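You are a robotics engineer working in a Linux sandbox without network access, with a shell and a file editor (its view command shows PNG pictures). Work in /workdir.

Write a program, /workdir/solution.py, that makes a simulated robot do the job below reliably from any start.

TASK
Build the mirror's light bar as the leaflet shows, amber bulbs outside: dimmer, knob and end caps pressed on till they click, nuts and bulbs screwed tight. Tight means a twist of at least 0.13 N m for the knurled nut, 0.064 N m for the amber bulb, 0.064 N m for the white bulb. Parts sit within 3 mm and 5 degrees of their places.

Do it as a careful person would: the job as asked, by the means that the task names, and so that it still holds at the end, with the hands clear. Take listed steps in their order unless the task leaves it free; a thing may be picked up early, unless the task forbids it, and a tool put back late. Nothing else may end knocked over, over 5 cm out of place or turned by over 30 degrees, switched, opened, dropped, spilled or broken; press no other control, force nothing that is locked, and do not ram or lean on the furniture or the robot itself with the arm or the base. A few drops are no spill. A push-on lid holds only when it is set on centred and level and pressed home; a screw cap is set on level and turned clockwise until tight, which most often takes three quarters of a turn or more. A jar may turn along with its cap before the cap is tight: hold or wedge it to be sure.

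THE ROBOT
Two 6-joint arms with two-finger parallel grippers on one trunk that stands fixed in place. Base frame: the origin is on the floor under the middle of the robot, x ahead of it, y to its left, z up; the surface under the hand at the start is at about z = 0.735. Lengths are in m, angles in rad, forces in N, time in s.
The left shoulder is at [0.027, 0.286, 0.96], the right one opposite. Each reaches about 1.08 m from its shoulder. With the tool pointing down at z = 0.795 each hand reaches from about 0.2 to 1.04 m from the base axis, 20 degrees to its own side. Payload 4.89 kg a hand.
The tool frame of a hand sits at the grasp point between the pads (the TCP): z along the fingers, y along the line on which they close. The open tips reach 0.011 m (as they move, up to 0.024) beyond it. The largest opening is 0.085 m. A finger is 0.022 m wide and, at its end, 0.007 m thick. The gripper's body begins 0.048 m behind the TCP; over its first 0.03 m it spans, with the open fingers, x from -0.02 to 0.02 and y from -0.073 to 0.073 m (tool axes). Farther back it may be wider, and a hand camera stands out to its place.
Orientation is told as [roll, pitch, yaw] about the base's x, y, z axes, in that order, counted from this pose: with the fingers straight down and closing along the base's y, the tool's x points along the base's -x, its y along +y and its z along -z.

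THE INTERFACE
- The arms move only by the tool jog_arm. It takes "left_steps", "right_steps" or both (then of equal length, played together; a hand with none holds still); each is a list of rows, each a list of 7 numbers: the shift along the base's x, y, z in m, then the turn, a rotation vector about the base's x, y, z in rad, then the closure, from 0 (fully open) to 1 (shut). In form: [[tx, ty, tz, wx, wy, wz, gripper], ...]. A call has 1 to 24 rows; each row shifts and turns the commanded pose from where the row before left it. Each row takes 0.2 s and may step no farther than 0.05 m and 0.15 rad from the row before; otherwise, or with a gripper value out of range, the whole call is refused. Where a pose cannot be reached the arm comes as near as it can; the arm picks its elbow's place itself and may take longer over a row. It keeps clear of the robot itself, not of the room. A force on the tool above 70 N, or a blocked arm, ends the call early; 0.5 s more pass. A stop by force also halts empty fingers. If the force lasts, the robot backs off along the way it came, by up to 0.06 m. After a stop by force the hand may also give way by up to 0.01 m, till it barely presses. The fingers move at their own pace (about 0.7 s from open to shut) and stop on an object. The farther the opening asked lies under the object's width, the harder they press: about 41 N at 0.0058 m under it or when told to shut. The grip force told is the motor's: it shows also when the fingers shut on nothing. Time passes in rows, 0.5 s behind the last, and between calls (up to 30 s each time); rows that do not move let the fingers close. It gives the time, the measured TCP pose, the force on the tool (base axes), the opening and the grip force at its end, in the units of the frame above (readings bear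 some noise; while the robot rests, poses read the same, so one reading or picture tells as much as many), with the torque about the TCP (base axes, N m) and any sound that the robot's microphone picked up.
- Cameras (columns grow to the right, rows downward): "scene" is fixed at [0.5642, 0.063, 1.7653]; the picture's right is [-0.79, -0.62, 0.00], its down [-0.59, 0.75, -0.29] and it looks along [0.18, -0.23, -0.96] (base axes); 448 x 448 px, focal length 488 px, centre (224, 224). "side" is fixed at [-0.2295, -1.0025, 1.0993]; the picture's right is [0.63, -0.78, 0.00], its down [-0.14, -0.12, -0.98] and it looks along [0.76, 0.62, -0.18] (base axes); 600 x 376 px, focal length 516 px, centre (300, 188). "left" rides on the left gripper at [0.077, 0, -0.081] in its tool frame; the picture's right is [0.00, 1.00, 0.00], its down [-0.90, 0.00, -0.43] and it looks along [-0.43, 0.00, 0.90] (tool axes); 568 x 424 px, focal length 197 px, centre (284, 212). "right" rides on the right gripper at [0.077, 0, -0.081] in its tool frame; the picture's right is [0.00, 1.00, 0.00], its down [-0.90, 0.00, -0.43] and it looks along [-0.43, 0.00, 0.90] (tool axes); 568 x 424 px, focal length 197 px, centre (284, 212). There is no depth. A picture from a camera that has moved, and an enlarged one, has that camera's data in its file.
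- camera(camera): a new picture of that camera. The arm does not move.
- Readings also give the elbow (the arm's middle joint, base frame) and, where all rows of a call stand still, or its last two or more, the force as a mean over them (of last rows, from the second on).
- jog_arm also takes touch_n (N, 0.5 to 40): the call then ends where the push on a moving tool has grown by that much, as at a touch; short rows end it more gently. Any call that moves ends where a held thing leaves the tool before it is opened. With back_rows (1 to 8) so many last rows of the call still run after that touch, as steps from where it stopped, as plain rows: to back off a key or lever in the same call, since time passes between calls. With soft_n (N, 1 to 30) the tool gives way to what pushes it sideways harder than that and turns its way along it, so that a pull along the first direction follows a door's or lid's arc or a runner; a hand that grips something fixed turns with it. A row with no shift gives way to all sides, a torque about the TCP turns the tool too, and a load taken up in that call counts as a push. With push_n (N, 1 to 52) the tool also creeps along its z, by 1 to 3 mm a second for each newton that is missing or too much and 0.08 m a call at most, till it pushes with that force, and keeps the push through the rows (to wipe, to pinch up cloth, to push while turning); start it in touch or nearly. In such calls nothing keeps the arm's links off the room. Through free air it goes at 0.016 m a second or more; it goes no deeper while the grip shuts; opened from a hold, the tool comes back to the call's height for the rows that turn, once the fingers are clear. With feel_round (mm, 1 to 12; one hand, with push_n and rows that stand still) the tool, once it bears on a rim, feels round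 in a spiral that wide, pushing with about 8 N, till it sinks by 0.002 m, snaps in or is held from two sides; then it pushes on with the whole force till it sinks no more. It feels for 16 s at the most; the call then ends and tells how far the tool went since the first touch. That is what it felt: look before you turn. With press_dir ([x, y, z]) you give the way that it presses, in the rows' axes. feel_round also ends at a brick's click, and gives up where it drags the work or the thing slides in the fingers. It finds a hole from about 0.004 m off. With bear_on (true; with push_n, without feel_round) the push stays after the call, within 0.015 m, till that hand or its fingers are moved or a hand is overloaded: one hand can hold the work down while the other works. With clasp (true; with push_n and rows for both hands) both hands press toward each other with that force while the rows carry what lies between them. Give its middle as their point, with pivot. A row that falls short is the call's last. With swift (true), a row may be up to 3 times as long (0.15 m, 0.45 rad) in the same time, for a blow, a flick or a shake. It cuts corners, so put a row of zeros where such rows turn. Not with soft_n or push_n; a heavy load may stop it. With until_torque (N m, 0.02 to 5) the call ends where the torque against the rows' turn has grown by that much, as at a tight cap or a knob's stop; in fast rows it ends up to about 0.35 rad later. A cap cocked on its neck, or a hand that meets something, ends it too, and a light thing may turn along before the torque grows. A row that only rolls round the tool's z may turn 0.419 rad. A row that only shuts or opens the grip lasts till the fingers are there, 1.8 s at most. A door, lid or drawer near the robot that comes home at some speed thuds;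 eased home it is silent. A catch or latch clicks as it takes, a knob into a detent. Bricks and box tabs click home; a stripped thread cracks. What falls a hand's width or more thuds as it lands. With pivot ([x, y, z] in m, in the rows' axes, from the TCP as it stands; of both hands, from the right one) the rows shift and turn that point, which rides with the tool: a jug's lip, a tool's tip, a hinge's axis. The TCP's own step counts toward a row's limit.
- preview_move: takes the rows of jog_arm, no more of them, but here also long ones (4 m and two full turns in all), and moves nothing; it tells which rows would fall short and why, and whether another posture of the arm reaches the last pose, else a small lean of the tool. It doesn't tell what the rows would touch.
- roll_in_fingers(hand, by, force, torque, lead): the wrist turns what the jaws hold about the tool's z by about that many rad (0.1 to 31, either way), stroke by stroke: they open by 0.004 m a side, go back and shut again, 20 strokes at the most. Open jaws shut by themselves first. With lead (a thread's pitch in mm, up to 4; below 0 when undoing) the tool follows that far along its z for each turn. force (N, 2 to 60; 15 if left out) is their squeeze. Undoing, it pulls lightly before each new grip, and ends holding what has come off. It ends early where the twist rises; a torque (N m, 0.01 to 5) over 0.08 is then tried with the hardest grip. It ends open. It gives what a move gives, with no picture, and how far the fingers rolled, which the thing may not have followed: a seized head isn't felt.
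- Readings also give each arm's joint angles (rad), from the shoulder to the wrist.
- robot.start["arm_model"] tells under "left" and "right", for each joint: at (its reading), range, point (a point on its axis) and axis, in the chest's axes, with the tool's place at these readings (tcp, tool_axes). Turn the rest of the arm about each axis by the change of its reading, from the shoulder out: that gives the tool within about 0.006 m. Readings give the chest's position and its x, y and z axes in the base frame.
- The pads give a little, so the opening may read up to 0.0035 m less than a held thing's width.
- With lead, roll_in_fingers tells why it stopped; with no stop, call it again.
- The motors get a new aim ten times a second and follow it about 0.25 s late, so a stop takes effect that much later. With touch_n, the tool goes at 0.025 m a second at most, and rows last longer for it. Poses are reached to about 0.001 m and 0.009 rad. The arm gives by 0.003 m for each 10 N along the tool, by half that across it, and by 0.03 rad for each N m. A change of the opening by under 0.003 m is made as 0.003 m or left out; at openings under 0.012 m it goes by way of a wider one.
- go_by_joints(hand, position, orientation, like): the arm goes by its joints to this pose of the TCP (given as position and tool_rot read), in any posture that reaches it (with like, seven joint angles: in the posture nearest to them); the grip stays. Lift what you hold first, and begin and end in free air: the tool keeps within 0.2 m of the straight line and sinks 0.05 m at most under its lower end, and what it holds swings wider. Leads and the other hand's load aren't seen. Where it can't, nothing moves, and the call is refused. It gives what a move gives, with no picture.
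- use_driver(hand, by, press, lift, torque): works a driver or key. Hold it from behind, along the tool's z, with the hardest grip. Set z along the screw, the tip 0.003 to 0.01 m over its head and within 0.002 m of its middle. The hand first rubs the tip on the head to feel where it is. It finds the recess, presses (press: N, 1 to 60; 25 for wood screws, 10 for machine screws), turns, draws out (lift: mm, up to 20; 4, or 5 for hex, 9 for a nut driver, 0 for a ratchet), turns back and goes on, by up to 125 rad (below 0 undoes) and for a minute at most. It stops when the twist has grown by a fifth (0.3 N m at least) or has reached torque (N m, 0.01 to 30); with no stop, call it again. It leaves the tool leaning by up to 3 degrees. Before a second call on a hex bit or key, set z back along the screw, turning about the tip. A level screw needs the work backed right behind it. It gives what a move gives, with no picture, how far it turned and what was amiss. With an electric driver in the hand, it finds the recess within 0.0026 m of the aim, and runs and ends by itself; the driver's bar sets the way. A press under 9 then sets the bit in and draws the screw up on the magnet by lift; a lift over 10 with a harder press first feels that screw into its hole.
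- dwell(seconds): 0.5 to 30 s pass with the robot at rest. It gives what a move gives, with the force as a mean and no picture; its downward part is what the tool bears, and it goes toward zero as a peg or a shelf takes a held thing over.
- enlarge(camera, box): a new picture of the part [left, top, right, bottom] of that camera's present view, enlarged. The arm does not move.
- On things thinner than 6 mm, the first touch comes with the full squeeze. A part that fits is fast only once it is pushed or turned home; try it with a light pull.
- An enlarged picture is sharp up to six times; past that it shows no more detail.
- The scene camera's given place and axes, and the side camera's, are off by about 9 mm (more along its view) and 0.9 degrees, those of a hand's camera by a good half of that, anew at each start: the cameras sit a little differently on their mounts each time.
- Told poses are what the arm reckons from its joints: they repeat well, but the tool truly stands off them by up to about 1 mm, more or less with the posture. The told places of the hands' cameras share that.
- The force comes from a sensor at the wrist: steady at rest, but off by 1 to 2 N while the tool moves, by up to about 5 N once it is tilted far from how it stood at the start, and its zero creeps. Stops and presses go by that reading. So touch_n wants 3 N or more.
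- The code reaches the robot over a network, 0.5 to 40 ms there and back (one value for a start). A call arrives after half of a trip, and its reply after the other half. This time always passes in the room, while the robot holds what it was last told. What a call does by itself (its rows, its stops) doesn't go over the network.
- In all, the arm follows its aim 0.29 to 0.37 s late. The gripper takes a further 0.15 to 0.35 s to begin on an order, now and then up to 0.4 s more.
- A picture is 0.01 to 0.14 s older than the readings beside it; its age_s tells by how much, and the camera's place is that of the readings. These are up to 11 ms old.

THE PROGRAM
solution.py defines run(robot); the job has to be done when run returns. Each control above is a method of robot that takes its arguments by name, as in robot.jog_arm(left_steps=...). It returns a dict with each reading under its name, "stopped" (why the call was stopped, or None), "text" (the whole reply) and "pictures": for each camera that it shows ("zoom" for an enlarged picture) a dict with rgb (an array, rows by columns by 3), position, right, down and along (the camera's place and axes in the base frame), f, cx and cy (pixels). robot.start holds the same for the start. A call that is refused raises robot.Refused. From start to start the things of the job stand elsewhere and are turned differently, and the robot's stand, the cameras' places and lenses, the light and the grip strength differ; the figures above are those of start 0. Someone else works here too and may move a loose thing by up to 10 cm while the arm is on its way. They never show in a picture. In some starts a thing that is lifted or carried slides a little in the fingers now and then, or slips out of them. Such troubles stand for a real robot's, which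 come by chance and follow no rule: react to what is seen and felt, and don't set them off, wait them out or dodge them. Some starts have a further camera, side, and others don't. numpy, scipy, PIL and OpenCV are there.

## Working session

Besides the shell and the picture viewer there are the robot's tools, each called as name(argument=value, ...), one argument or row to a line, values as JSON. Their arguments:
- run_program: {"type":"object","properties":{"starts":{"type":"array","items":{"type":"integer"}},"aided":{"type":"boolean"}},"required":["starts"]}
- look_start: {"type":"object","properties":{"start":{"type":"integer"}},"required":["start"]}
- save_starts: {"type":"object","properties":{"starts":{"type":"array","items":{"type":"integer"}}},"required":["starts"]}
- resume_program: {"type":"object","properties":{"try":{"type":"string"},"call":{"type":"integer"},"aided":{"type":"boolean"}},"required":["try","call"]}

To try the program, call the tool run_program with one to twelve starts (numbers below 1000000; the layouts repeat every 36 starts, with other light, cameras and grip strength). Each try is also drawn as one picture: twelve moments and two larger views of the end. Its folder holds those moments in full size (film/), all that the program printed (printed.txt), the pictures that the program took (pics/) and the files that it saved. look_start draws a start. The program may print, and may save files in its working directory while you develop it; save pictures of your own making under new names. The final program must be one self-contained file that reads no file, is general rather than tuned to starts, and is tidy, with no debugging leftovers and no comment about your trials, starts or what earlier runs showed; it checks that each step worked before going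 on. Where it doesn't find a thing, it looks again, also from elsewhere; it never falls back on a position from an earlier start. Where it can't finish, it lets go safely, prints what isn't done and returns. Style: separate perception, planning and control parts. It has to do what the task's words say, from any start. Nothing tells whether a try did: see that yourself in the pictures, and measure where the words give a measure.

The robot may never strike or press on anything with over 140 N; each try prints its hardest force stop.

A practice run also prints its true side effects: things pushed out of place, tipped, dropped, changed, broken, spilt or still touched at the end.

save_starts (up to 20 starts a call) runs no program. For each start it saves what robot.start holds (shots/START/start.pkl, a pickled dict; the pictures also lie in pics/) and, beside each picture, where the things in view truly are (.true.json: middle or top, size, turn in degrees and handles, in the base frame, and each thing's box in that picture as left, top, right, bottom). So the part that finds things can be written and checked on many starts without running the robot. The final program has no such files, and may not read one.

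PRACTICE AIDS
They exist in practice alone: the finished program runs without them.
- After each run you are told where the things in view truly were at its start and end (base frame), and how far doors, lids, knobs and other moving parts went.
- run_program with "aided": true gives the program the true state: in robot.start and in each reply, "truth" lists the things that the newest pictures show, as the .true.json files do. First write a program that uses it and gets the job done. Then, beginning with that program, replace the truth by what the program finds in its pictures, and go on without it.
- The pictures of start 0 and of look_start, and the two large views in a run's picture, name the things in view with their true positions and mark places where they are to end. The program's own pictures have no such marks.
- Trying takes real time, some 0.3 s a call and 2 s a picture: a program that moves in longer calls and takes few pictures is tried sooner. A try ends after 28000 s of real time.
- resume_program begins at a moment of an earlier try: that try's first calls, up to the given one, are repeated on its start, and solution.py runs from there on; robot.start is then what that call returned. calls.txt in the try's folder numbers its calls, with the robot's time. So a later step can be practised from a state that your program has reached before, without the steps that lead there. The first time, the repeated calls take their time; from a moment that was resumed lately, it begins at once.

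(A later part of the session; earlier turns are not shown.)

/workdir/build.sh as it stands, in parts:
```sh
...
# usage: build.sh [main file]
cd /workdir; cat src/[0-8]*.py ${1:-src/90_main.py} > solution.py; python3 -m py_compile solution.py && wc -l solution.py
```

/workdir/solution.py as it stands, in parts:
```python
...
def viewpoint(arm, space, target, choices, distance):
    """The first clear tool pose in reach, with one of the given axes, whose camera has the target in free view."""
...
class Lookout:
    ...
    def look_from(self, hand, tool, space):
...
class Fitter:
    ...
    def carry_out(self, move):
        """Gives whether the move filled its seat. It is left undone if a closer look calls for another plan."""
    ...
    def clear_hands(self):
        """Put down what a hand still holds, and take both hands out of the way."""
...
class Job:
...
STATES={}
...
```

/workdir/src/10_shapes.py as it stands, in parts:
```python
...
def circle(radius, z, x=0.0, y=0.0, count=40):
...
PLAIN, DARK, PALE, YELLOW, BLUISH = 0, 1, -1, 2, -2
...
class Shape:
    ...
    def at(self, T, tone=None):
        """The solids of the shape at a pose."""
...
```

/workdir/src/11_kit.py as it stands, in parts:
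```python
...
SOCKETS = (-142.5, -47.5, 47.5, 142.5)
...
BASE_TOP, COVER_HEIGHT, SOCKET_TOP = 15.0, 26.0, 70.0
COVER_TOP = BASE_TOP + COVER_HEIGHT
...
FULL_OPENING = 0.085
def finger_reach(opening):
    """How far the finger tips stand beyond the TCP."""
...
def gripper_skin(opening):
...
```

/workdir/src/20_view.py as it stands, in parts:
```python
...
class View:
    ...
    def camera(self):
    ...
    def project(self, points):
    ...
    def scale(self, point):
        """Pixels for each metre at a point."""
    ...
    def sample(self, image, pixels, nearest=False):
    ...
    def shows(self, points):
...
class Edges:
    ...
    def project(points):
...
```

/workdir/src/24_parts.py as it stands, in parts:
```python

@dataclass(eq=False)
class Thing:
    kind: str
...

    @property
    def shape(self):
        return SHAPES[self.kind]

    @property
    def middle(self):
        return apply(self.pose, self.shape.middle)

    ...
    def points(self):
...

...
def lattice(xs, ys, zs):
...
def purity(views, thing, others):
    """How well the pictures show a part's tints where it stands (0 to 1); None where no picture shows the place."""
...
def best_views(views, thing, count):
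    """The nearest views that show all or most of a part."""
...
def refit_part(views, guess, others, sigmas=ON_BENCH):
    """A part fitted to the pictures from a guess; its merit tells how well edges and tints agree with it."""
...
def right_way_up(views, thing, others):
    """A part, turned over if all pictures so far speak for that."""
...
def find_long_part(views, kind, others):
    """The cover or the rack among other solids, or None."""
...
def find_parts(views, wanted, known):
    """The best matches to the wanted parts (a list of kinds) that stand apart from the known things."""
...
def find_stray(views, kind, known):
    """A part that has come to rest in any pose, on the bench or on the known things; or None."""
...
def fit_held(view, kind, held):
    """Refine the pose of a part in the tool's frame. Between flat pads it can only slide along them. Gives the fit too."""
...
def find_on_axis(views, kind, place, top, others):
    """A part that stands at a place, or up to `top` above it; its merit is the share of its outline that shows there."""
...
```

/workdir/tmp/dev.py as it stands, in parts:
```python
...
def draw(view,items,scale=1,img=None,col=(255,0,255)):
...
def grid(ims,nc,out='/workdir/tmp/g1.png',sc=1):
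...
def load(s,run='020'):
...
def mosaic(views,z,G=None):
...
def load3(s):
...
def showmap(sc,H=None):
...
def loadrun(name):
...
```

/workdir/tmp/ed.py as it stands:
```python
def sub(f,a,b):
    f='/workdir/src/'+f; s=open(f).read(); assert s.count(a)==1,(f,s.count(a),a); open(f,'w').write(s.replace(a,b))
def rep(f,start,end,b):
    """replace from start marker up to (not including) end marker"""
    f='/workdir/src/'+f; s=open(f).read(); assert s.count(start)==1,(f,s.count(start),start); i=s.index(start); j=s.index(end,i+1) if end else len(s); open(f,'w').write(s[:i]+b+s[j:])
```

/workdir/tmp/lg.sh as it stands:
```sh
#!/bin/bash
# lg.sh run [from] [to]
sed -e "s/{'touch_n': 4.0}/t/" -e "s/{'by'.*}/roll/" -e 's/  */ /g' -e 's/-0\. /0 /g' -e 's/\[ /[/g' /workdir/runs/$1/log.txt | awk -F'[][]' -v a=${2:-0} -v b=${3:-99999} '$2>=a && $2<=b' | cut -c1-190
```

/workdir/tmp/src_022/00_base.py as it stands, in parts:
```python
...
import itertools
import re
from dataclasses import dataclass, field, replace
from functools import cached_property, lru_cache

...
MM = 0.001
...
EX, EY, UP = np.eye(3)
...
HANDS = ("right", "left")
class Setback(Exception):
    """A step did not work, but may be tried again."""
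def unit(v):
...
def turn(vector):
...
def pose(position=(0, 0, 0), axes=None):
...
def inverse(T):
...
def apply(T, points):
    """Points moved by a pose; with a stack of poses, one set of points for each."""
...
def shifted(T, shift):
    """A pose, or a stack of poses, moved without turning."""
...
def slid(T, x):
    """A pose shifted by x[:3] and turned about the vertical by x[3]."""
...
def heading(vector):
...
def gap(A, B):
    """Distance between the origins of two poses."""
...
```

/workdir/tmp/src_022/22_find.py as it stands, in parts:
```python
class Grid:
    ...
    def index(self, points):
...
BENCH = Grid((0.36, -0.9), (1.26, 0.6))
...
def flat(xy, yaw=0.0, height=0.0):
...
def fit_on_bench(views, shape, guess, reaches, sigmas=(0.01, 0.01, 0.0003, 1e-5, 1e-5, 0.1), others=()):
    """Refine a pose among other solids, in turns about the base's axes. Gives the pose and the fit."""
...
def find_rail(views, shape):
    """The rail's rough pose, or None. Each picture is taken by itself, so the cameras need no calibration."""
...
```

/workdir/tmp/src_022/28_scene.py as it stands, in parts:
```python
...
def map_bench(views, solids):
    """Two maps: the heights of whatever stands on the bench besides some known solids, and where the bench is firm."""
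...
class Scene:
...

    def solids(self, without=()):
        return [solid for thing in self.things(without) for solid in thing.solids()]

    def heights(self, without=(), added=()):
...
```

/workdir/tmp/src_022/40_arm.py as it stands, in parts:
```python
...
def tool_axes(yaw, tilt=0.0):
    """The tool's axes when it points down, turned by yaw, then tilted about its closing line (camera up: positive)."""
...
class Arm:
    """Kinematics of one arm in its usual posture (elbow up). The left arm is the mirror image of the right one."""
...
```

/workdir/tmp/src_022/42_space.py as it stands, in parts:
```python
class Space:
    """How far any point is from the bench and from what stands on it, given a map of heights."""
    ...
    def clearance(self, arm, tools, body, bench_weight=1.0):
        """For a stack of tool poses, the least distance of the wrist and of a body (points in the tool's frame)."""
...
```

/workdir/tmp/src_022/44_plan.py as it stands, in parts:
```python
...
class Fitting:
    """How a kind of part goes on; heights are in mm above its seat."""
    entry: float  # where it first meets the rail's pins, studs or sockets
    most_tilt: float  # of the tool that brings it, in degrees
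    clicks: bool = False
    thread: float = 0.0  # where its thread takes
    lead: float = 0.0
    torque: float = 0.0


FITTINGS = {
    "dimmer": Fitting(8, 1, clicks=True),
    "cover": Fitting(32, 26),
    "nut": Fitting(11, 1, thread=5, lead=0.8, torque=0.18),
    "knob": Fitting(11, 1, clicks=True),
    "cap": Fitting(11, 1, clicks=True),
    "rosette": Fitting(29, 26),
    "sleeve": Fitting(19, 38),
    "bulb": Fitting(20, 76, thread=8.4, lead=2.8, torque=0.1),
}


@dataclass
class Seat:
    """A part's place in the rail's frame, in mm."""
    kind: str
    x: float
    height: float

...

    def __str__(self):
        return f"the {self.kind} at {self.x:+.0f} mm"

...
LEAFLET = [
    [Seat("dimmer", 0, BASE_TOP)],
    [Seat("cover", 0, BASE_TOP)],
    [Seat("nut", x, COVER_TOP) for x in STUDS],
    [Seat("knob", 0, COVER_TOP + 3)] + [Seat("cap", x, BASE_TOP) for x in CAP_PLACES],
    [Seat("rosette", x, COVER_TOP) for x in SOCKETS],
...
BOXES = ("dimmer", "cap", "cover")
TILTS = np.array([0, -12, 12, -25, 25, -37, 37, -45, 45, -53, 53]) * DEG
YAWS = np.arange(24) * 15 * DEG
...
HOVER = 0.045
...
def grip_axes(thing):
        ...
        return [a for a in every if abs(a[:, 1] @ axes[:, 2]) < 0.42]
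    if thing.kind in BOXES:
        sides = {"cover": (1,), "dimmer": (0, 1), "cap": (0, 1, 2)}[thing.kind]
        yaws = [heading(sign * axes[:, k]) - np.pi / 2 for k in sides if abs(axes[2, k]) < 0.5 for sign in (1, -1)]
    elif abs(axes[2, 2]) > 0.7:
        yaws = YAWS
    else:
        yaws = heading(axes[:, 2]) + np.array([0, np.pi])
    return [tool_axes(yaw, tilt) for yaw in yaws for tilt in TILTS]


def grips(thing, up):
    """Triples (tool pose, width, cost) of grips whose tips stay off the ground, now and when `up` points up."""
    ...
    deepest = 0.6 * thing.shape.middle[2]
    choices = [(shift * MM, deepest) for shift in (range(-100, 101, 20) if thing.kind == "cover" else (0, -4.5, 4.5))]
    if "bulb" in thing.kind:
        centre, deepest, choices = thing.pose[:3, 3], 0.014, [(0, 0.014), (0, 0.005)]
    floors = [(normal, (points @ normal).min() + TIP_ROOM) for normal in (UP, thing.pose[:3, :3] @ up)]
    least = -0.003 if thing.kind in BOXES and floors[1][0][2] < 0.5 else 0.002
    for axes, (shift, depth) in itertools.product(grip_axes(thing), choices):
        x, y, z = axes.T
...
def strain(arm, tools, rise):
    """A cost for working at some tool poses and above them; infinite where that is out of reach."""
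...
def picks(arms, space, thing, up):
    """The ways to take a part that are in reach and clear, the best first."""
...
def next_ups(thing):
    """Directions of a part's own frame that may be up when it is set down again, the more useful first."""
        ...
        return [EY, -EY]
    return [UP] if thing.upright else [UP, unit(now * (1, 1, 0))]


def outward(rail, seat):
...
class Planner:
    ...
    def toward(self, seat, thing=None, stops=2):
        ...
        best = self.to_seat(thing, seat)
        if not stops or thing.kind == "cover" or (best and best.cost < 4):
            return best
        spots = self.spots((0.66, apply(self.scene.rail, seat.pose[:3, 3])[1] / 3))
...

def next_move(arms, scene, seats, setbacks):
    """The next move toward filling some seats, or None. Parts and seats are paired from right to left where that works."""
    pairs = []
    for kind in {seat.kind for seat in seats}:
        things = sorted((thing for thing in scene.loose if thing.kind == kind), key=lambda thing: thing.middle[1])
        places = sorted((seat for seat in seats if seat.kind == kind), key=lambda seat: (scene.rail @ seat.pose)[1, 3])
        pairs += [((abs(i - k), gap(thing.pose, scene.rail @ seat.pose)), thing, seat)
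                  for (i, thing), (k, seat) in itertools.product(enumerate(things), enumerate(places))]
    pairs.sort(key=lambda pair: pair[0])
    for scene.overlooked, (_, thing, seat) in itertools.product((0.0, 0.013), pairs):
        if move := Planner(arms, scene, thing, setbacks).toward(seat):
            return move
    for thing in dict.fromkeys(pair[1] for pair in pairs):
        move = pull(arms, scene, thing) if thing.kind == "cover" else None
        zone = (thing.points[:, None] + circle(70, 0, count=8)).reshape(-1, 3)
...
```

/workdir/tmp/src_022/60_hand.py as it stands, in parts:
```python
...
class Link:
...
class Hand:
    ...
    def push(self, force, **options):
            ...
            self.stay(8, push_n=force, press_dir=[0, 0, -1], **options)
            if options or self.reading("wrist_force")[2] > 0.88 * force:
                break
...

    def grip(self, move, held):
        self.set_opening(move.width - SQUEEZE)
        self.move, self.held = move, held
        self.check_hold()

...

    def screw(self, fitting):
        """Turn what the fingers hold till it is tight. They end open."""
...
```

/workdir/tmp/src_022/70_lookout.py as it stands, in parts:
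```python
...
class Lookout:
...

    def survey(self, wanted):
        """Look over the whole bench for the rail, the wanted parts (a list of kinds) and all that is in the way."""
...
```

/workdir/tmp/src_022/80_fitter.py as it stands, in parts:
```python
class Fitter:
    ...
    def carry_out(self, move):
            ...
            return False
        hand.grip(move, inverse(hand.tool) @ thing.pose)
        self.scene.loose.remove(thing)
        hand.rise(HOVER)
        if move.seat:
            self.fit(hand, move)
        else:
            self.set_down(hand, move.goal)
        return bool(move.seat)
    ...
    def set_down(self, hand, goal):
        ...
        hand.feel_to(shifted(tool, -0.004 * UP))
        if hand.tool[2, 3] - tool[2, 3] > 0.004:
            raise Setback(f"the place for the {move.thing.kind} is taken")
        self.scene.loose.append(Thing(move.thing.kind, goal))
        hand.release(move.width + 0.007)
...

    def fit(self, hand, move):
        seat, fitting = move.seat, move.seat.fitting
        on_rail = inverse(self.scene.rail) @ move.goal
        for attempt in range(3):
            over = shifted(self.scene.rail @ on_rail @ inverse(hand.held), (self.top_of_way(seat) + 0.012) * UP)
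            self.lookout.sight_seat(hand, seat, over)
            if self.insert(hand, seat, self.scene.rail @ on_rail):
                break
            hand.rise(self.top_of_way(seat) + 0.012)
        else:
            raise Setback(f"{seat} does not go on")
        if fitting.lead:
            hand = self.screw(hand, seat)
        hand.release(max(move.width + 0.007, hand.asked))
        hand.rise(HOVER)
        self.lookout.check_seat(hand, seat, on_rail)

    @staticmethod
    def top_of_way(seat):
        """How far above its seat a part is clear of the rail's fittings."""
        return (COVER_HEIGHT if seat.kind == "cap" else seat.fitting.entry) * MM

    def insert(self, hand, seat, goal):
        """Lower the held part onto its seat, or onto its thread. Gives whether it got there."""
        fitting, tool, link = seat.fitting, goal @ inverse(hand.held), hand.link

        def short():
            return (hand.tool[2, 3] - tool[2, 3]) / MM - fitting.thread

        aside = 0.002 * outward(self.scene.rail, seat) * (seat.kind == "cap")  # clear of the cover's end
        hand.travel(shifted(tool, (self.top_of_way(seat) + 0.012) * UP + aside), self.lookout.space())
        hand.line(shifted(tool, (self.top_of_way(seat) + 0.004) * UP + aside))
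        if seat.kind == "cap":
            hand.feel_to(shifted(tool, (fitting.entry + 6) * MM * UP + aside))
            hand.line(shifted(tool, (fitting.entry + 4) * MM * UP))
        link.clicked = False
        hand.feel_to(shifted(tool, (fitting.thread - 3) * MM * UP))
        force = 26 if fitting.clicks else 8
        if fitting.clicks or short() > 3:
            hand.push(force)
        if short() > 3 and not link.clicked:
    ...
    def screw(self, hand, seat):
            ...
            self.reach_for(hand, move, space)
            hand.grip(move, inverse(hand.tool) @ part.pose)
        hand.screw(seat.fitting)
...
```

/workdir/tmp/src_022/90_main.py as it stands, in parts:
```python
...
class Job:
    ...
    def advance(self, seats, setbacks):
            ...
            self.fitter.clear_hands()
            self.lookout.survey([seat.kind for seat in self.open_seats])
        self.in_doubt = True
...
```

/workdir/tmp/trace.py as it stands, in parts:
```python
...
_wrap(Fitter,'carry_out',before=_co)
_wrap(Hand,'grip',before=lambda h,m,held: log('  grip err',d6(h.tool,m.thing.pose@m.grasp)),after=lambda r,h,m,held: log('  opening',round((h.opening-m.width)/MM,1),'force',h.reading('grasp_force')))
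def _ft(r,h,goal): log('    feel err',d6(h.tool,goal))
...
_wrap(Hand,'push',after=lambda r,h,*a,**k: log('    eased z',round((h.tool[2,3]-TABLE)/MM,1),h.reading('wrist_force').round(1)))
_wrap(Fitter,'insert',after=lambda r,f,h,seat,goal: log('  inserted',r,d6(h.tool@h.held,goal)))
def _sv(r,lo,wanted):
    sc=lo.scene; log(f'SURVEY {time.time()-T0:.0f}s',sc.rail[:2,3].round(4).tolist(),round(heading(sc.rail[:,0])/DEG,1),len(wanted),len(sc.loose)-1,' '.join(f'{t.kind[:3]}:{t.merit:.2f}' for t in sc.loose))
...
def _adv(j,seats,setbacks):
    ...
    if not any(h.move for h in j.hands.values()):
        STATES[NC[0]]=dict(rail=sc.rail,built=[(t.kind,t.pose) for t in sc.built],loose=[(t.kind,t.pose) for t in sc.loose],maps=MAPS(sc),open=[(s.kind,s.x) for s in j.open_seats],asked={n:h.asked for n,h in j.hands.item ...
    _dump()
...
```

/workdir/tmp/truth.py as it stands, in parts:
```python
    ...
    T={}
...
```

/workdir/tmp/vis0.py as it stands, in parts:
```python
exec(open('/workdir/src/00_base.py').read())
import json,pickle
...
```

```bash
cd /workdir; python3 - <<'E'
exec(open('/workdir/tmp/ed.py').read())
F='44_plan.py'
rep(F,'    entry: float  # where','@dataclass\nclass Seat','''    entry: float  # where it first meets the rail's pins, studs or sockets
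    caught: float  # below this they hold it in line
    most_tilt: float  # of the tool that brings it, in degrees
    clicks: bool = False
    thread: float = 0.0  # where its thread takes
    lead: float = 0.0
    torque: float = 0.0

    @property
    def force(self):
        return 26 if self.clicks else 8


FITTINGS = {
    "dimmer": Fitting(8, 4, 1, clicks=True),
    "cover": Fitting(32, 9, 26),
    "nut": Fitting(11, 8, 1, thread=5, lead=0.8, torque=0.18),
    "knob": Fitting(11, 6, 1, clicks=True),
    "cap": Fitting(11, 6, 1, clicks=True),
    "rosette": Fitting(29, 12, 26),
    "sleeve": Fitting(19, 8, 38),
    "bulb": Fitting(20, 14, 76, thread=8.4, lead=2.8, torque=0.1),
}


''')
sub(F,'''    def __str__(self):''','''    def carries(self, rail, thing):
        """Whether a part stands on this seat's pins, stud or socket already."""
        off = inverse(rail @ self.pose) @ thing.pose
        return (thing.kind == self.kind and off[2, 2] > 0.985 and np.hypot(*off[:2, 3]) < 0.003
                and off[2, 3] < self.fitting.caught * MM)

    def __str__(self):''')
rep(F,'''    if thing.kind in BOXES:
        sides =''','def grips(','''    if thing.kind in BOXES:
        sides = {"cover": (1,), "dimmer": (0, 1), "cap": (0, 1, 2)}[thing.kind]
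        lines = [sign * axes[:, k] for k in sides for sign in (1, -1)]
    else:
        level = unit(np.cross(axes[:, 2], EY if abs(axes[2, 2]) > 0.99 else UP))
        lines = [turn(axes[:, 2] * yaw) @ level for yaw in YAWS]
    downs = [(y, unit(y * y[2] - UP)) for y in lines if abs(y[2]) < 0.48]
    return [np.c_[np.cross(y, z), y, z] @ turn(EY * tilt) for y, z in downs for tilt in TILTS]


''')
sub(F,'''    return [UP] if thing.upright else [UP, unit(now * (1, 1, 0))]
''','''    side = unit(now * (np.eye(3)[np.abs(now[:2]).argmax()] if thing.kind in BOXES else (1, 1, 0)))
    return [UP] if thing.upright else [UP, side]
''')
sub(F,'''        if not stops or thing.kind == "cover" or (best and best.cost < 4):
''','''        if not stops or thing.kind == "cover" or (best and (best.cost < 4 or seat.carries(self.scene.rail, thing))):
''')
rep(F,'def next_move(','    pairs.sort(','''def next_move(arms, scene, seats, setbacks):
    """The next move toward filling some seats, or None.

    Parts that lie on the rail go first; the others are paired with the seats from right to left where that works.
    """
    pairs = []
    for kind in sorted({seat.kind for seat in seats}):
        things = sorted((thing for thing in scene.loose if thing.kind == kind), key=lambda thing: thing.middle[1])
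        places = sorted((seat for seat in seats if seat.kind == kind), key=lambda seat: (scene.rail @ seat.pose)[1, 3])
        for (i, thing), (k, seat) in itertools.product(enumerate(things), enumerate(places)):
            on_rail = thing.propped and abs(apply(inverse(scene.rail), thing.middle)[1]) < 0.045
            pairs.append(((not seat.carries(scene.rail, thing), not on_rail, abs(i - k),
                           gap(thing.pose, scene.rail @ seat.pose)), thing, seat))
''')

F='60_hand.py'
sub(F,'self.reading("wrist_force")[2] > 0.88 * force','self.reading("wrist_force")[2] > force - 3')
sub(F,'''    def grip(self, move, held):
        self.set_opening(move.width - SQUEEZE)
        self.move, self.held = move, held
''','''    def grip(self, move):
        held = inverse(self.tool) @ move.thing.pose
        self.set_opening(move.width - SQUEEZE)
        self.move, self.held = move, held
''')

F='70_lookout.py'
rep(F,'    def survey(self',None,'''    def survey(self, wanted, seats):
        """Look over the whole bench for the rail, the wanted parts (a list of kinds) and all that is in the way.

        The parts for some seats are also sought on these seats and, if they are still missing, in any pose anywhere.
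        """
        scene, space = self.scene, self.space()
        for hand in self.hands.values():
            hand.set_opening(FULL_OPENING)
        views = list(self.wide_views(space))
        self.surveys += 1
        rail = scene.rail if self.calibrated and self.follow_rail(views) else find_rail(views, scene.rail_shape)
        if rail is None:
            raise Setback("the rail is not to be seen")
        views += self.rail_views(rail, space)
        scene.rail = rail if self.calibrated else self.calibrate(views, rail)
        self.follow_rail(views)
        scene.loose = []
        for seat in seats:
            seen = find_on_axis(views, seat.kind, rail @ seat.pose, seat.fitting.entry * MM, scene.solids())
            if seen.merit > 0.55 and (purity(views, seen, scene.solids()) or 0) > 0.3:
                scene.loose.append(seen)
        for kind in ["cover"] * ("cover" in scene.lacking(wanted)) + ["rack"]:
            scene.loose += filter(None, [find_long_part(views, kind, scene.solids())])
        scene.loose += find_parts(views, [kind for kind in scene.lacking(wanted) if kind != "cover"], scene.things())
        for kind in scene.lacking([seat.kind for seat in seats if seat.kind != "cover"]):
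            scene.loose += filter(None, [find_stray(views, kind, scene.things())])
        scene.clutter, scene.firm = map_bench(views, scene.solids())

    def follow_rail(self, views, screens=()):
        """Refit the rail near its last pose. Gives whether it was found there."""
        scene = self.scene
        others = [solid for thing in scene.loose for solid in thing.solids()] + list(screens)
        place, fit = fit_on_bench(views, scene.rail_shape, flat(scene.rail[:2, 3], heading(scene.rail[:, 0])),
                                  (4, 2.5, 1.5, 1.2), (0.003, 0.003, 0.0005, 1e-5, 1e-5, 0.015), others)
        if fit.support > 0.6 and fit.count > 50:
            scene.rail = place
        return scene.rail is place

    def looks(self, hand, targets, tool, space):
        """Pictures of some points: first from near a tool pose, then from higher up and from other sides."""
        yield self.look_at(hand, targets, tool, space)
        above = np.r_[targets.mean(0)[:2], max(tool[2, 3], targets[:, 2].max()) + 0.05]
        for yaw in (0, hand.side * 1.5, -hand.side * 1.5):
            yield self.look_at(hand, targets, pose(above, tool_axes(yaw)), space)

    def confirm(self, hand, thing, tool):
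        """Look at a loose part from near the place where it is to be gripped, and refit its pose."""
        others = self.scene.solids([thing])
        for view in itertools.islice(self.looks(hand, thing.samples, tool, self.space()), 2):
            if thing.kind == "cover":
                place, fit = fit_on_bench([view], thing.shape, thing.pose, (5, 3, 2, 1.2), others=others)
                seen = Thing(thing.kind, place, fit.support * (fit.count > 40))
            else:
                seen = right_way_up([view], refit_part([view], thing, others), others)
            if seen.merit > 0.3:
                thing.pose, thing.evidence = seen.pose, seen.evidence
                return
        raise Setback(f"the {thing.kind} is not where it was")

    def sight_seat(self, hand, seat, tool):
        """From near a tool pose over a seat, refit the rail and the part in the hand."""
        targets = np.vstack([circle(12, SOCKET_TOP + 4, x, count=6) for x in SOCKETS if abs(x - seat.x) < 60])
        if seat.kind == "cap":
            targets = np.vstack([targets, lattice((seat.x,), (-28, -17, 17, 28), (BASE_TOP + 2, COVER_TOP))])
        for view in itertools.islice(self.looks(hand, apply(self.scene.rail, targets), tool, self.space()), 3):
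            self.follow_held(hand, view)
            if self.follow_rail([view], hand.move.thing.shape.at(view.tool @ hand.held, PLAIN)):
                return
        raise Setback("the rail is not where it was")

    def follow_held(self, hand, view):
        """Take note if the part in a hand has slid. A bulb is free to swivel, so it is always refitted."""
        thing = hand.move.thing
        held, fit = fit_held(view, thing.kind, hand.held)
        slide = np.linalg.norm(apply(held, thing.shape.points) - apply(hand.held, thing.shape.points), axis=1).max()
        if fit.support > 0.5 and ("bulb" in thing.kind or slide > 0.0025):
            hand.held = held

    def check_seat(self, hand, seat, on_rail):
        """Look whether a part sits at its seat, if need be from several sides, and enter it as built."""
        scene, views = self.scene, []
        part = Thing(seat.kind, scene.rail @ on_rail)
        for view in self.looks(hand, part.samples, hand.tool, Space(scene.heights(added=[part]))):
            views.append(view)
            self.follow_rail(views, part.solids(PLAIN))
            seen = find_on_axis(views, seat.kind, scene.rail @ on_rail, seat.fitting.entry * MM, scene.solids())
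            off = (seen.pose - scene.rail @ on_rail)[:3, 3] * (1, 1, 0.45 if "bulb" in seat.kind else 1)
            if seen.merit > 0.55 and np.linalg.norm(off) < 0.003:  # from above, a globe's height shows only roughly
                scene.built.append(Thing(seat.kind, on_rail))
                return
        raise Setback(f"{seat} is not seen in its place")
''')
sub('24_parts.py','''    @property
    def upright(self):''','''    @property
    def samples(self):
        """A few points all around it."""
        return self.points[::max(len(self.points) // 30, 1)]

    @property
    def upright(self):''')
sub('28_scene.py','''    def solids(self, without=()):''','''    def lacking(self, kinds):
        """Those of a list of kinds that the loose things don't supply."""
        return list((Counter(kinds) - Counter(thing.kind for thing in self.loose)).elements())

    def solids(self, without=()):''')
sub('00_base.py','import re\n','import re\nfrom collections import Counter\n')
sub('90_main.py','for seat in self.open_seats])','for seat in self.open_seats], seats)')

F='80_fitter.py'
sub(F,'''        hand.grip(move, inverse(hand.tool) @ thing.pose)
        self.scene.loose.remove(thing)
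        hand.rise(HOVER)
        if move.seat:
            self.fit(hand, move)
        else:
''','''        hand.grip(move)
        self.scene.loose.remove(thing)
        if move.seat:
            self.fit(hand, move)
        else:
            hand.rise(HOVER)
''')
sub(F,'tool[2, 3] > 0.004:','tool[2, 3] > 0.007:')
sub(F,'self.scene.loose.append(Thing(move.thing.kind, goal))','self.scene.loose.append(replace(move.thing, pose=goal))')
rep(F,'    def fit(self, hand, move):','    def screw(self','''    def fit(self, hand, move):
        """Bring the gripped part home on its seat, let go, and check it."""
        seat, fitting = move.seat, move.seat.fitting
        on_rail = inverse(self.scene.rail) @ move.goal
        hand.link.clicked = False
        if seat.carries(self.scene.rail, move.thing):
            hand.push(fitting.force)
        elif not any(self.insert(hand, seat, on_rail) for _ in range(3)):
            raise Setback(f"{seat} does not go on")
        if fitting.clicks and not hand.link.clicked:
            self.press_on_top(hand, Thing(seat.kind, self.scene.rail @ on_rail))
        if fitting.lead:
            hand = self.screw(hand, seat)
        hand.release(max(move.width + 0.007, hand.asked))
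        hand.rise(HOVER)
        self.lookout.check_seat(hand, seat, on_rail)

    def insert(self, hand, seat, on_rail):
        """Lift the held part, sight its seat and lower it onto that. Gives whether the seat has caught it."""
        fitting, link = seat.fitting, hand.link
        clear = COVER_HEIGHT if seat.kind == "cap" else fitting.entry
        aside = 0.002 * outward(self.scene.rail, seat) * (seat.kind == "cap")  # clear of the cover's end

        def tool_at(height):
            """The tool's pose when the part is so many mm above its seat."""
            return shifted(self.scene.rail @ on_rail @ inverse(hand.held), height * MM * UP)

        def caught():
            return link.clicked or hand.tool[2, 3] < tool_at(fitting.caught)[2, 3]

        hand.rise(HOVER)
        self.lookout.sight_seat(hand, seat, tool_at(clear + 12))
        hand.travel(shifted(tool_at(clear + 12), aside), self.lookout.space())
        self.lookout.follow_held(hand, hand.look())
        hand.line(shifted(tool_at(clear + 5), aside))
        if seat.kind == "cap":
            hand.feel_to(shifted(tool_at(fitting.entry + 6), aside))
            hand.line(tool_at(fitting.entry + 4))
        link.clicked = False
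        hand.feel_to(tool_at(fitting.thread - 3))
        if fitting.clicks or not caught():
            hand.push(fitting.force)
        if not caught():
            hand.push(fitting.force, feel_round=3 if fitting.clicks else 5)
            hand.push(fitting.force)
        return caught()

    def press_on_top(self, hand, part):
        """Press a part home with the finger tips, where a push by the grip has not made it click."""
        opening, top = 0.014, apply(part.pose, part.shape.solids[0].points)[:, 2].max()
        hand.release(hand.move.width + 0.007)
        tool = pose(np.r_[hand.tool[:2, 3], top + finger_reach(opening)], hand.tool[:3, :3])
        hand.line(shifted(tool, 0.014 * UP))
        hand.set_opening(opening)
        hand.feel_to(shifted(tool, -0.003 * UP))
        hand.push(42)
        hand.rise(0.01)

''')
sub(F,'hand.grip(move, inverse(hand.tool) @ part.pose)','hand.grip(move)')
sub('../tmp/trace.py',"before=lambda h,m,held: log('  grip err'","before=lambda h,m: log('  grip err'")
sub('../tmp/trace.py',"after=lambda r,h,m,held:","after=lambda r,h,m:")
sub('../tmp/trace.py',"lambda r,f,h,seat,goal: log('  inserted',r,d6(h.tool@h.held,goal))","lambda r,f,h,seat,goal: log('  inserted',r,d6(h.tool@h.held,f.scene.rail@goal))")
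sub('../tmp/trace.py',"def _sv(r,lo,wanted):","_wrap(G,'find_stray',after=lambda r,v,k,*a: log('  STRAY',k,r and (r.middle.round(4).tolist(),r.pose[:3,2].round(2).tolist(),round(float(r.merit),2))))\n_wrap(Fitter,'press_on_top',before=lambda *a: log('  TOP PRESS'))\ndef _sv(r,lo,wanted,seats):")
sub('../tmp/trace.py',"loose=[(t.kind,t.pose) for t in sc.loose]","loose=[(t.kind,t.pose,t.merit,t.evidence) for t in sc.loose]")
E
sed -i 's/rail False|push_n.: (44|8)|{} /rail False|STRAY|TOP|{} /' tmp/sum.sh; cat tmp/p1.py; time python3 tmp/p1.py 0 15 2>&1 | tail -12 | cut -c1-200
```

```text
exec(open('/workdir/tmp/dev.py').read())
def job(s):
    views,sc=load3(s); sc.clutter,sc.firm=pickle.load(open('tmp/maps.pkl','rb'))[s]
    for t in sc.loose: t.pose=right_way_up(views,t,sc.solids([t]))
    del views
    st=pickle.load(open(f'shots/{s}/start.pkl','rb')); arms={h:Arm(st,h) for h in HANDS}; out=[]; T0=time.time()
    for step in LEAFLET:
        seats=list(step)
        for k in range(14):
            if not seats: break
            m=next_move(arms,sc,seats,0)
            if m is None: out.append(f'FAIL{[x.kind for x in seats]}'); break
            th=m.thing; tp=th.pose@m.grasp; tq=m.goal@m.grasp
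            tl=lambda T:f'{angle_between(T[:3,2],-UP)/DEG:.0f}'
            if m.cost>3 or not m.seat: out.append(th.kind[:3]+f':{m.hand[0].upper()}{m.cost:.1f}'+(f'({tl(tp)},{tl(tq)})' if tl(tp)+tl(tq)!='00' else '')+('n' if m.opening-m.width<0.01 else '')+('' if m.seat else f'pull{gap(m.goal,th.pose):.2f}' if m.pulled else '>'))
            if m.seat: seats.remove(m.seat); sc.loose.remove(th); sc.built.append(Thing(th.kind,m.seat.pose))
            else: th.pose=m.goal
    return f'{s} {time.time()-T0:.0f}s '+' '.join(out)
import multiprocessing as mp
cv2.setNumThreads(1)
for r in mp.Pool(2).imap(job,list(map(int,sys.argv[1:])) or SET): print(r,flush=True)
TypeError: 'Thing' object is not subscriptable
"""

The above exception was the direct cause of the following exception:

Traceback (most recent call last):
  File "/workdir/tmp/p1.py", line 21, in <module>
    for r in mp.Pool(2).imap(job,list(map(int,sys.argv[1:])) or SET): print(r,flush=True)
             ~~~~~~~~~~~~~~~^^^^^^^^^^^^^^^^^^^^^^^^^^^^^^^^^^^^^^^^
TypeError: 'Thing' object is not subscriptable
real	0m0.965s
user	0m1.189s
sys	0m0.191s
```

```bash
cd /workdir; python3 - <<'E'
exec(open('/workdir/tmp/ed.py').read())
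sub('../tmp/p1.py','for t in sc.loose: t.pose=right_way_up(views,t,sc.solids([t]))','for t in sc.loose: t.pose=right_way_up(views,t,sc.solids([t])).pose')
F='44_plan.py'
sub(F,'''    choices = [(shift * MM, deepest) for shift in (range(-100, 101, 20) if thing.kind == "cover" else (0, -4.5, 4.5))]
''','''    shifts = {"cover": range(-100, 101, 20), "rosette": (0, -4.5, 4.5, -8.5, 8.5)}.get(thing.kind, (0, -4.5, 4.5))
    choices = [(shift * MM, deepest) for shift in shifts]
''')
sub(F,'''    least = -0.003 if thing.kind in BOXES and floors[1][0][2] < 0.5 else 0.002
''','''    least = 0.002 if floors[1][0][2] > 0.5 else -0.003 if thing.kind in BOXES else 0.001
''')
E
cat > tmp/lab1.py <<'E'
def _run(robot):
    job=Job(robot); JOB[0]=job; sc=job.scene; lo=job.lookout; F=job.fitter
    wanted=[s.kind for s in job.open_seats]; lo.survey(wanted,[])
    def go(thing,up):
        for k in range(3):
            P=Planner(F.arms,sc,thing); ms=P.to_bench(P.picks(thing,up)[:150],up,P.spots((0.66,thing.middle[1])))
            if not ms: log('no move'); return None
            F.carry_out(ms[0])
            if thing not in sc.loose: log('SET',sc.loose[-1].kind,sc.loose[-1].middle); return sc.loose[-1]
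    def faces(t):
        for sign in (1,-1):
            a=sign*t.pose[:3,2]
            for hand in job.hands.values():
                hand.set_opening(0.085)
                tool=viewpoint(hand.arm,lo.space(),t.middle,[tool_axes(heading(a)+d,tilt) for tilt in (-0.6,-0.4,-0.2,0) for d in (0,0.4,-0.4)]+[tool_axes(heading(a)+np.pi,tilt) for tilt in (0.9,0.7)],0.14)
                if tool is not None:
                    v=lo.look_from(hand,tool,lo.space()); EV.append(('part',v.n,t.kind,t.pose,t.pose)); log('FACE',t.kind,sign); break
    for kind in ('rosette','sleeve','nut','knob'):
        try:
            t=min((t for t in sc.loose if t.kind==kind and t.upright),key=lambda t:np.linalg.norm(t.middle[:2]-(0.66,0)))
            t=go(t,EY)
            if t:
                faces(t); t=go(t,-UP) if kind!='nut' else t
                if t:
                    hand=job.hands['right']
                    for v in itertools.islice(lo.looks(hand,t.samples,pose(t.middle+UP*0.02,tool_axes(0)),lo.space()),2): EV.append(('part',v.n,t.kind,t.pose,t.pose))
        except Setback: F.clear_hands()
    lo.survey(wanted,[]); STATES[NC[0]]=dict(rail=sc.rail,built=[],loose=[(t.kind,t.pose,t.merit,t.evidence) for t in sc.loose])
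E
./dev.sh; cat tmp/lab1.py >> solution.py; python3 -m py_compile solution.py;  time python3 tmp/p1.py 0 15 2>&1 | tail -12 | cut -c1-250
```

```text
2232 solution.py
0 212s dim:R3.4(45,45)> cap:R5.0(45,45)> ros:R0.0> ros:L0.0> amb:L0.0(0,1)> cap:R4.5(45,45)>
15 20s dim:R3.4(45,45)> nut:R0.2(12,12)> cov:R-1.6(25,25)pull0.02 cap:R5.5(45,45)> cap:L8.9(12,12)n> cap:L5.1(53,37)> amb:L3.7(37,35)> amb:L4.8(22,19)n> whi:L3.1(30,57)
real	3m33.456s
user	3m52.607s
sys	0m0.693s
```

```bash
cd /workdir; cat > tmp/p6.py <<'E'
exec(open('/workdir/tmp/dev.py').read())
s=0; views,sc=load3(s); sc.clutter,sc.firm=pickle.load(open('tmp/maps.pkl','rb'))[s]
st=pickle.load(open(f'shots/{s}/start.pkl','rb')); arms={h:Arm(st,h) for h in HANDS}
sc.loose=[t for t in sc.loose if t.kind not in('cover','dimmer','nut')]; sc.built=[Thing(x.kind,x.pose) for x in sum(LEAFLET[:3],[])]
for t in sc.loose:
    if t.kind=='cap':
      for flip in (0,1):
        if flip: t.pose=t.pose@pose(2*t.shape.middle,turn(EX*np.pi))
        P=Planner(arms,sc,t); print(t.middle,t.pose[:3,2].round(2),[u.round(2) for u in next_ups(t)])
        for up in next_ups(t):
            pk=P.picks(t,up); sp=P.spots((0.66,0)); tb=P.to_bench(pk[:150],up,sp); print('  ',len(pk),len(sp),len(tb),tb and round(tb[0].cost,1))
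        for seat in LEAFLET[3][1:]:
            t0=time.time(); m=P.toward(seat); print('   ',seat,m and round(m.cost,1),round(time.time()-t0))
E
python3 tmp/p6.py
```

```text
[ 0.6101 -0.458   0.7434] [1.   0.03 0.  ] [array([0., 0., 1.]), array([0., 1., 0.])]
   36 8 58 2.1
   76 8 48 0.2
    the cap at -198 mm 4.9 0
    the cap at +198 mm None 18
[ 0.6101 -0.458   0.7434] [-1.   -0.03 -0.  ] [array([0., 0., 1.]), array([ 0., -1., -0.])]
   36 8 60 2.3
   76 8 48 0.2
    the cap at -198 mm 5.0 0
    the cap at +198 mm None 19
[ 0.656  -0.0487  0.7433] [ 0.05  1.   -0.  ] [array([0., 0., 1.]), array([-0.,  1., -0.])]
   66 8 52 2.3
   130 8 48 0.2
    the cap at -198 mm 5.0 0
    the cap at +198 mm None 25
[ 0.656  -0.0487  0.7433] [-0.05 -1.    0.  ] [array([0., 0., 1.]), array([-0., -1.,  0.])]
   66 8 48 2.3
   130 8 48 0.2
    the cap at -198 mm 5.0 0
    the cap at +198 mm None 27
```

run_program(
  starts=[1],
)

```text
start 1: the program ran to its end; ended at 364 s after 164 calls; force stops 0; side effects: none; picture: runs/023_start1/film.png
truly, at the start (base frame, m): lamp rail middle [0.805, -0.16, 0.77], turned -90.0 degrees; steel cover middle [0.9, -0.252, 0.748], turned 88.0 degrees; brass rosette middle [0.731, 0.051, 0.74], turned -100.0 degrees; lamp sleeve middle [0.62, -0.548, 0.746], turned 131.0 degrees; brass rosette middle [0.602, 0.036, 0.74], turned -55.0 degrees; lamp sleeve middle [0.999, -0.471, 0.746], turned 159.0 degrees; brass rosette middle [0.728, -0.112, 0.74], turned -154.0 degrees; lamp sleeve middle [0.642, -0.415, 0.746], turned 78.0 degrees; brass rosette middle [0.639, -0.181, 0.74], turned 140.0 degrees; lamp sleeve middle [0.719, -0.285, 0.746], turned -61.0 degrees; dimmer module middle [0.734, -0.026,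 0.75], turned 76.0 degrees; knurled nut middle [0.7, -0.19, 0.743], turned 116.0 degrees; end cap middle [1.036, 0.102, 0.743], turned -170.0 degrees; knurled nut middle [0.702, -0.419, 0.743], turned -114.0 degrees; end cap middle [0.708, -0.493, 0.743], turned -67.0 degrees; dimmer knob middle [0.783, -0.425, 0.743], turned -163.0 degrees
truly, at the end (base frame, m):
```

```bash
cd /workdir; tmp/lg.sh 023_start1 41 | grep -E "MOVE|SET|FACE|no move|SURVEY|held|part|open" | sed 's/spread.*//' | cut -c1-170; cat >> tmp/p6.py <<'E'
t=Thing('cap',flat((0.66,0.0),0.3)); P=Planner(arms,sc,t); seat=LEAFLET[3][2]; goal=sc.rail@seat.pose; print(goal[:3,3])
mv=[m for m in P.picks(t,UP) if m.grasp[2,2]<-.999]
for m in mv:
  for g in (goal,goal@pose(axes=turn(UP*np.pi))):
    T=g@m.grasp; o=(T-g)[:3,3]@outward(sc.rail,seat)
    if o>.003: print(m.hand,m.width,strain(arms[m.hand],T[None],.041*UP),P.space.clearance(arms[m.hand],shifted(T[None],.005*UP),gripper_skin(round(m.width+.007,3)),5))
H=sc.heights(); im=showmap(sc); grid([im],1)
E
sed -i 's/^for t in sc.loose:$/for t in []:/' tmp/p6.py; python3 tmp/p6.py
```

```text
[43] part rosette [0. 0 0.1 0 0. 0.5] merit 0.57 sup 0.76
[46] opening 0.0 force 24.9
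[49] held rosette fit [0.5 -0.4 -0.9 0. -3. 0. ] sup 0.92 n 154 
[53] SET rosette [0.65 -0.02 0.76]
[57] FACE rosette 1
[60] FACE rosette -1
[60] MOVE 118s rosette left at [0.648, -0.022] tilt 45,45 cost 2.4 -> [0.648, -0.022]
[64] part rosette [-0.3 2.3 0. 0. 0 -0.2] merit 0.38 sup 1.00
[67] opening -1.2 force 22.8
[71] held rosette fit [0.3 0.1 0. -0.1 -0.6 0.1] sup 0.65 n 53 
[75] SET rosette [0.65 -0.02 0.74]
[81] MOVE 144s sleeve left at [0.719, -0.286] tilt 37,53 cost 1.8 -> [0.645, -0.288]
[86] part sleeve [0.5 -0.7 -0.2 0. 0 2.1] merit 0.72 sup 0.96
[89] opening -0.2 force 25.4
[92] held sleeve fit [-0.5 0. 0.5 0.1 0.4 0 ] sup 0.95 n 59 
[96] SET sleeve [0.65 -0.28 0.75]
[100] FACE sleeve 1
[103] FACE sleeve -1
[103] MOVE 172s sleeve right at [0.65, -0.278] tilt 45,45 cost 1.4 -> [0.65, -0.278]
[107] part sleeve [-2.9 1.5 -0.1 0 0. 0.1] merit 0.65 sup 0.90
[107] MOVE 177s sleeve right at [0.647, -0.276] tilt 45,45 cost 1.4 -> [0.65, -0.276]
[109] part sleeve [0 -0.1 -0.1 0 0. 0.2] merit 0.67 sup 0.92
[112] opening -1.5 force 22.7
[115] held sleeve fit [-0.2 0.4 -0.2 0.1 0. 0.1] sup 0.97 n 59 
[119] SET sleeve [0.65 -0.28 0.75]
[123] no move
[123] no move
[164] SURVEY 266s [0.8049, -0.1601] 90.0 19 19 cov:0.87 rac:0.97 kno:0.99 sle:0.98 sle:0.97 cap:0.94 sle:0.93 cap:0.92 whi:0.92 sle:0.88 nut:0.88 nut:0.86 ros:0.77 whi:0.
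[ 0.8051 -0.062   0.75  ]
```

```bash
cd /workdir; cat > tmp/k7.py <<'E'
exec(open('/workdir/tmp/dev.py').read())
D,view=loadrun(sys.argv[1]); ims=[]
for e in D['ev']:
    if e[0]=='part' and (len(sys.argv)<3 or str(e[1]) in sys.argv[2:]):
        v=view(e[1]); t=Thing(e[2],e[4]); k=0.075/ (0.001*260)
        sc_=260/(0.07*v.scale(t.middle)); im=draw(v,[(t.shape,t.pose)],scale=sc_); c=(v.project(t.middle)*sc_).astype(int)
        im=im[max(c[1]-130,0):c[1]+130,max(c[0]-130,0):c[0]+130]
        if t.kind=='sleeve': im=(255*(im/255)**0.6).astype(np.uint8)
        im=im.copy(); cv2.putText(im,str(v.n),(3,14),0,0.5,(255,0,0),2); ims.append(im)
grid(ims,4)
E
python3 tmp/k7.py 023_start1
```

```text
(no output)
```

View /workdir/tmp/g1.png

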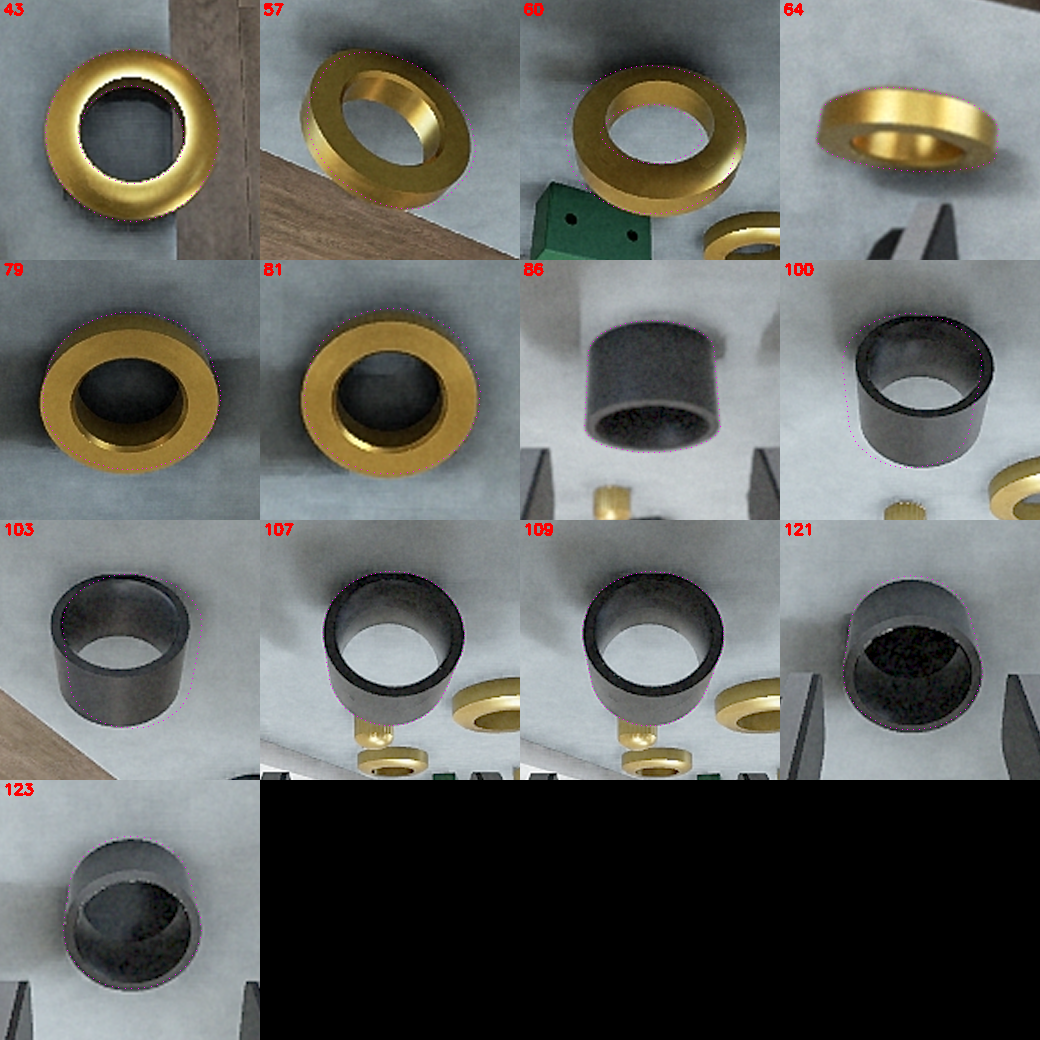

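```bash
cd /workdir; cat > tmp/k8.py <<'E'
exec(open('/workdir/tmp/dev.py').read())
from collections import Counter
print(Counter((t['name'],round(t['centre'][2],3)) for s in range(36) if os.path.exists(f'shots/{s}') for t in truth(s) if 'rail' not in t['name']))
def dome(v,t):
    side=1 if (v.camera[:3,3]-t.middle)@t.pose[:3,2]>0 else -1
    z=9 if side>0 else 0; facing=side*unit(v.camera[:3,3]-t.middle)@t.pose[:3,2]
    if facing<0.6 or not v.shows(t.samples).all(): return None
    L=np.log(v.smooth[...,:2].mean(2)+10)
    R=np.array([v.sample(L,v.project(apply(t.pose,circle(r,z,count=24)))) for r in (17,18.8,20.6)])
    return round(float(np.percentile(np.ptp(R,axis=0),40)),2),round(float(np.median(np.abs(R-np.median(R)))),2),int(v.scale(t.middle)*facing/100)
for s in (0,5,32):
    views,sc=load3(s)
    for t in sc.loose:
        if t.kind=='rosette': print(s,*[d for v in best_views(views,t,5) if (d:=dome(v,t))])
D,view=loadrun('023_start1'); st=D['states'][164]; views=[view(r[0]) for r in D['rec'] if r[0]>123]
for a in st['loose']:
    t=Thing(*a)
    if t.kind=='rosette': print('lab',t.middle.round(3),*[d for v in best_views(views,t,5) if (d:=dome(v,t))])
for e in D['ev']:
    if e[0]=='part' and e[2]=='rosette': print(e[1],dome(view(e[1]),Thing('rosette',e[4])))
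E
python3 tmp/k8.py | sed 's/, /,/g'; sed -i "s/flat((0.66,0.0),0.3)); P=Planner(arms,sc,t)/flat((0.66,0.0),0.3)); t.pose=flat(Planner(arms,sc,t).spots((0.66,0))[0],0.3); P=Planner(arms,sc,t)/" tmp/p6.py; python3 tmp/p6.py
```

```text
Counter({('brass rosette',0.74): 144,('lamp sleeve',0.746): 144,('knurled nut',0.743): 72,('end cap',0.743): 59,('steel cover',0.748): 36,('dimmer module',0.75): 36,('dimmer knob',0.743): 36,('end cap',0.749): 13})
0 (0.15,0.26,10) (0.13,0.22,8) (0.25,0.14,7) (0.13,0.16,7)
0 (0.16,0.11,14) (0.24,0.13,10) (0.06,0.14,6) (0.21,0.11,10) (0.18,0.15,9)
0 (0.3,0.17,12) (0.16,0.18,9) (0.27,0.19,10) (0.19,0.17,9)
0 (0.36,0.19,12) (0.28,0.16,9) (0.31,0.15,9) (0.17,0.16,7) (0.16,0.15,7)
5 (0.26,0.15,12) (0.27,0.16,11) (0.14,0.17,9)
5 (0.19,0.23,11) (0.23,0.17,7) (0.12,0.16,6) (0.12,0.12,6)
5 (0.28,0.14,14) (0.17,0.14,10) (0.1,0.19,8) (0.26,0.13,11) (0.15,0.15,10)
5 (0.27,0.16,11) (0.31,0.16,10) (0.25,0.13,9) (0.13,0.12,6) (0.11,0.12,7)
32 (0.14,0.26,10) (0.18,0.18,8) (0.19,0.15,7) (0.13,0.13,7)
32 (0.29,0.22,10) (0.24,0.17,10) (0.13,0.24,8) (0.12,0.1,7) (0.19,0.15,7)
32 (0.23,0.11,13) (0.23,0.14,12) (0.16,0.13,10) (0.11,0.13,8) (0.27,0.14,10)
32 (0.22,0.21,8) (0.13,0.18,8) (0.14,0.22,6) (0.18,0.14,8) (0.16,0.15,7)
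lab [ 0.728 -0.112  0.74 ] (0.28,0.17,12) (0.2,0.14,11) (0.18,0.16,10) (0.1,0.18,8) (0.27,0.17,11)
lab [ 0.639 -0.181  0.74 ] (0.2,0.23,11) (0.22,0.23,10) (0.25,0.16,8) (0.15,0.21,7) (0.08,0.13,5)
lab [0.732 0.052 0.74 ] (0.31,0.15,12) (0.17,0.17,10) (0.13,0.21,7) (0.19,0.16,7)
lab [ 0.648 -0.022  0.74 ] (0.01,0.03,12) (0.02,0.07,10) (0.01,0.0,10) (0.03,0.05,8) (0.04,0.04,7)
43 (0.35,0.16,17)
57 (0.03,0.08,14)
60 (0.12,0.08,15)
64 None
79 (0.03,0.03,18)
81 (0.03,0.03,15)
[ 0.8051 -0.062   0.75  ]
right 0.058 [0.] [-0.001]
right 0.058 [0.144] [-0.001]
left 0.058 [0.4918] [-0.001]
left 0.058 [0.3078] [-0.001]
right 0.058 [0.] [-0.001]
right 0.058 [0.144] [-0.001]
left 0.058 [0.4918] [-0.001]
left 0.058 [0.3078] [-0.001]
```

```bash
cd /workdir; cat >> tmp/p6.py <<'E'
c=BENCH.index(goal[:3,3]); sl=(slice(c[0]-70,c[0]+70),slice(c[1]-90,c[1]+90))
H=sc.heights(); a=showmap(sc)[::-1,::-1][sl][::-1,::-1]; b=mosaic(views,0.01)[sl][::-1,::-1]
grid([cv2.resize(x,None,fx=3,fy=3,interpolation=cv2.INTER_NEAREST) for x in (a,b)],2)
print([(t.kind,t.middle.round(3)) for t in sc.loose if np.linalg.norm(t.middle-goal[:3,3])<0.12])
E
python3 tmp/p6.py | tail -1
```

```text
[('rack', array([0.795, 0.038, 0.748])), ('amber bulb', array([ 0.754, -0.038,  0.759])), ('white bulb', array([ 0.911, -0.015,  0.758])), ('rosette', array([ 0.721, -0.115,  0.74 ]))]
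```

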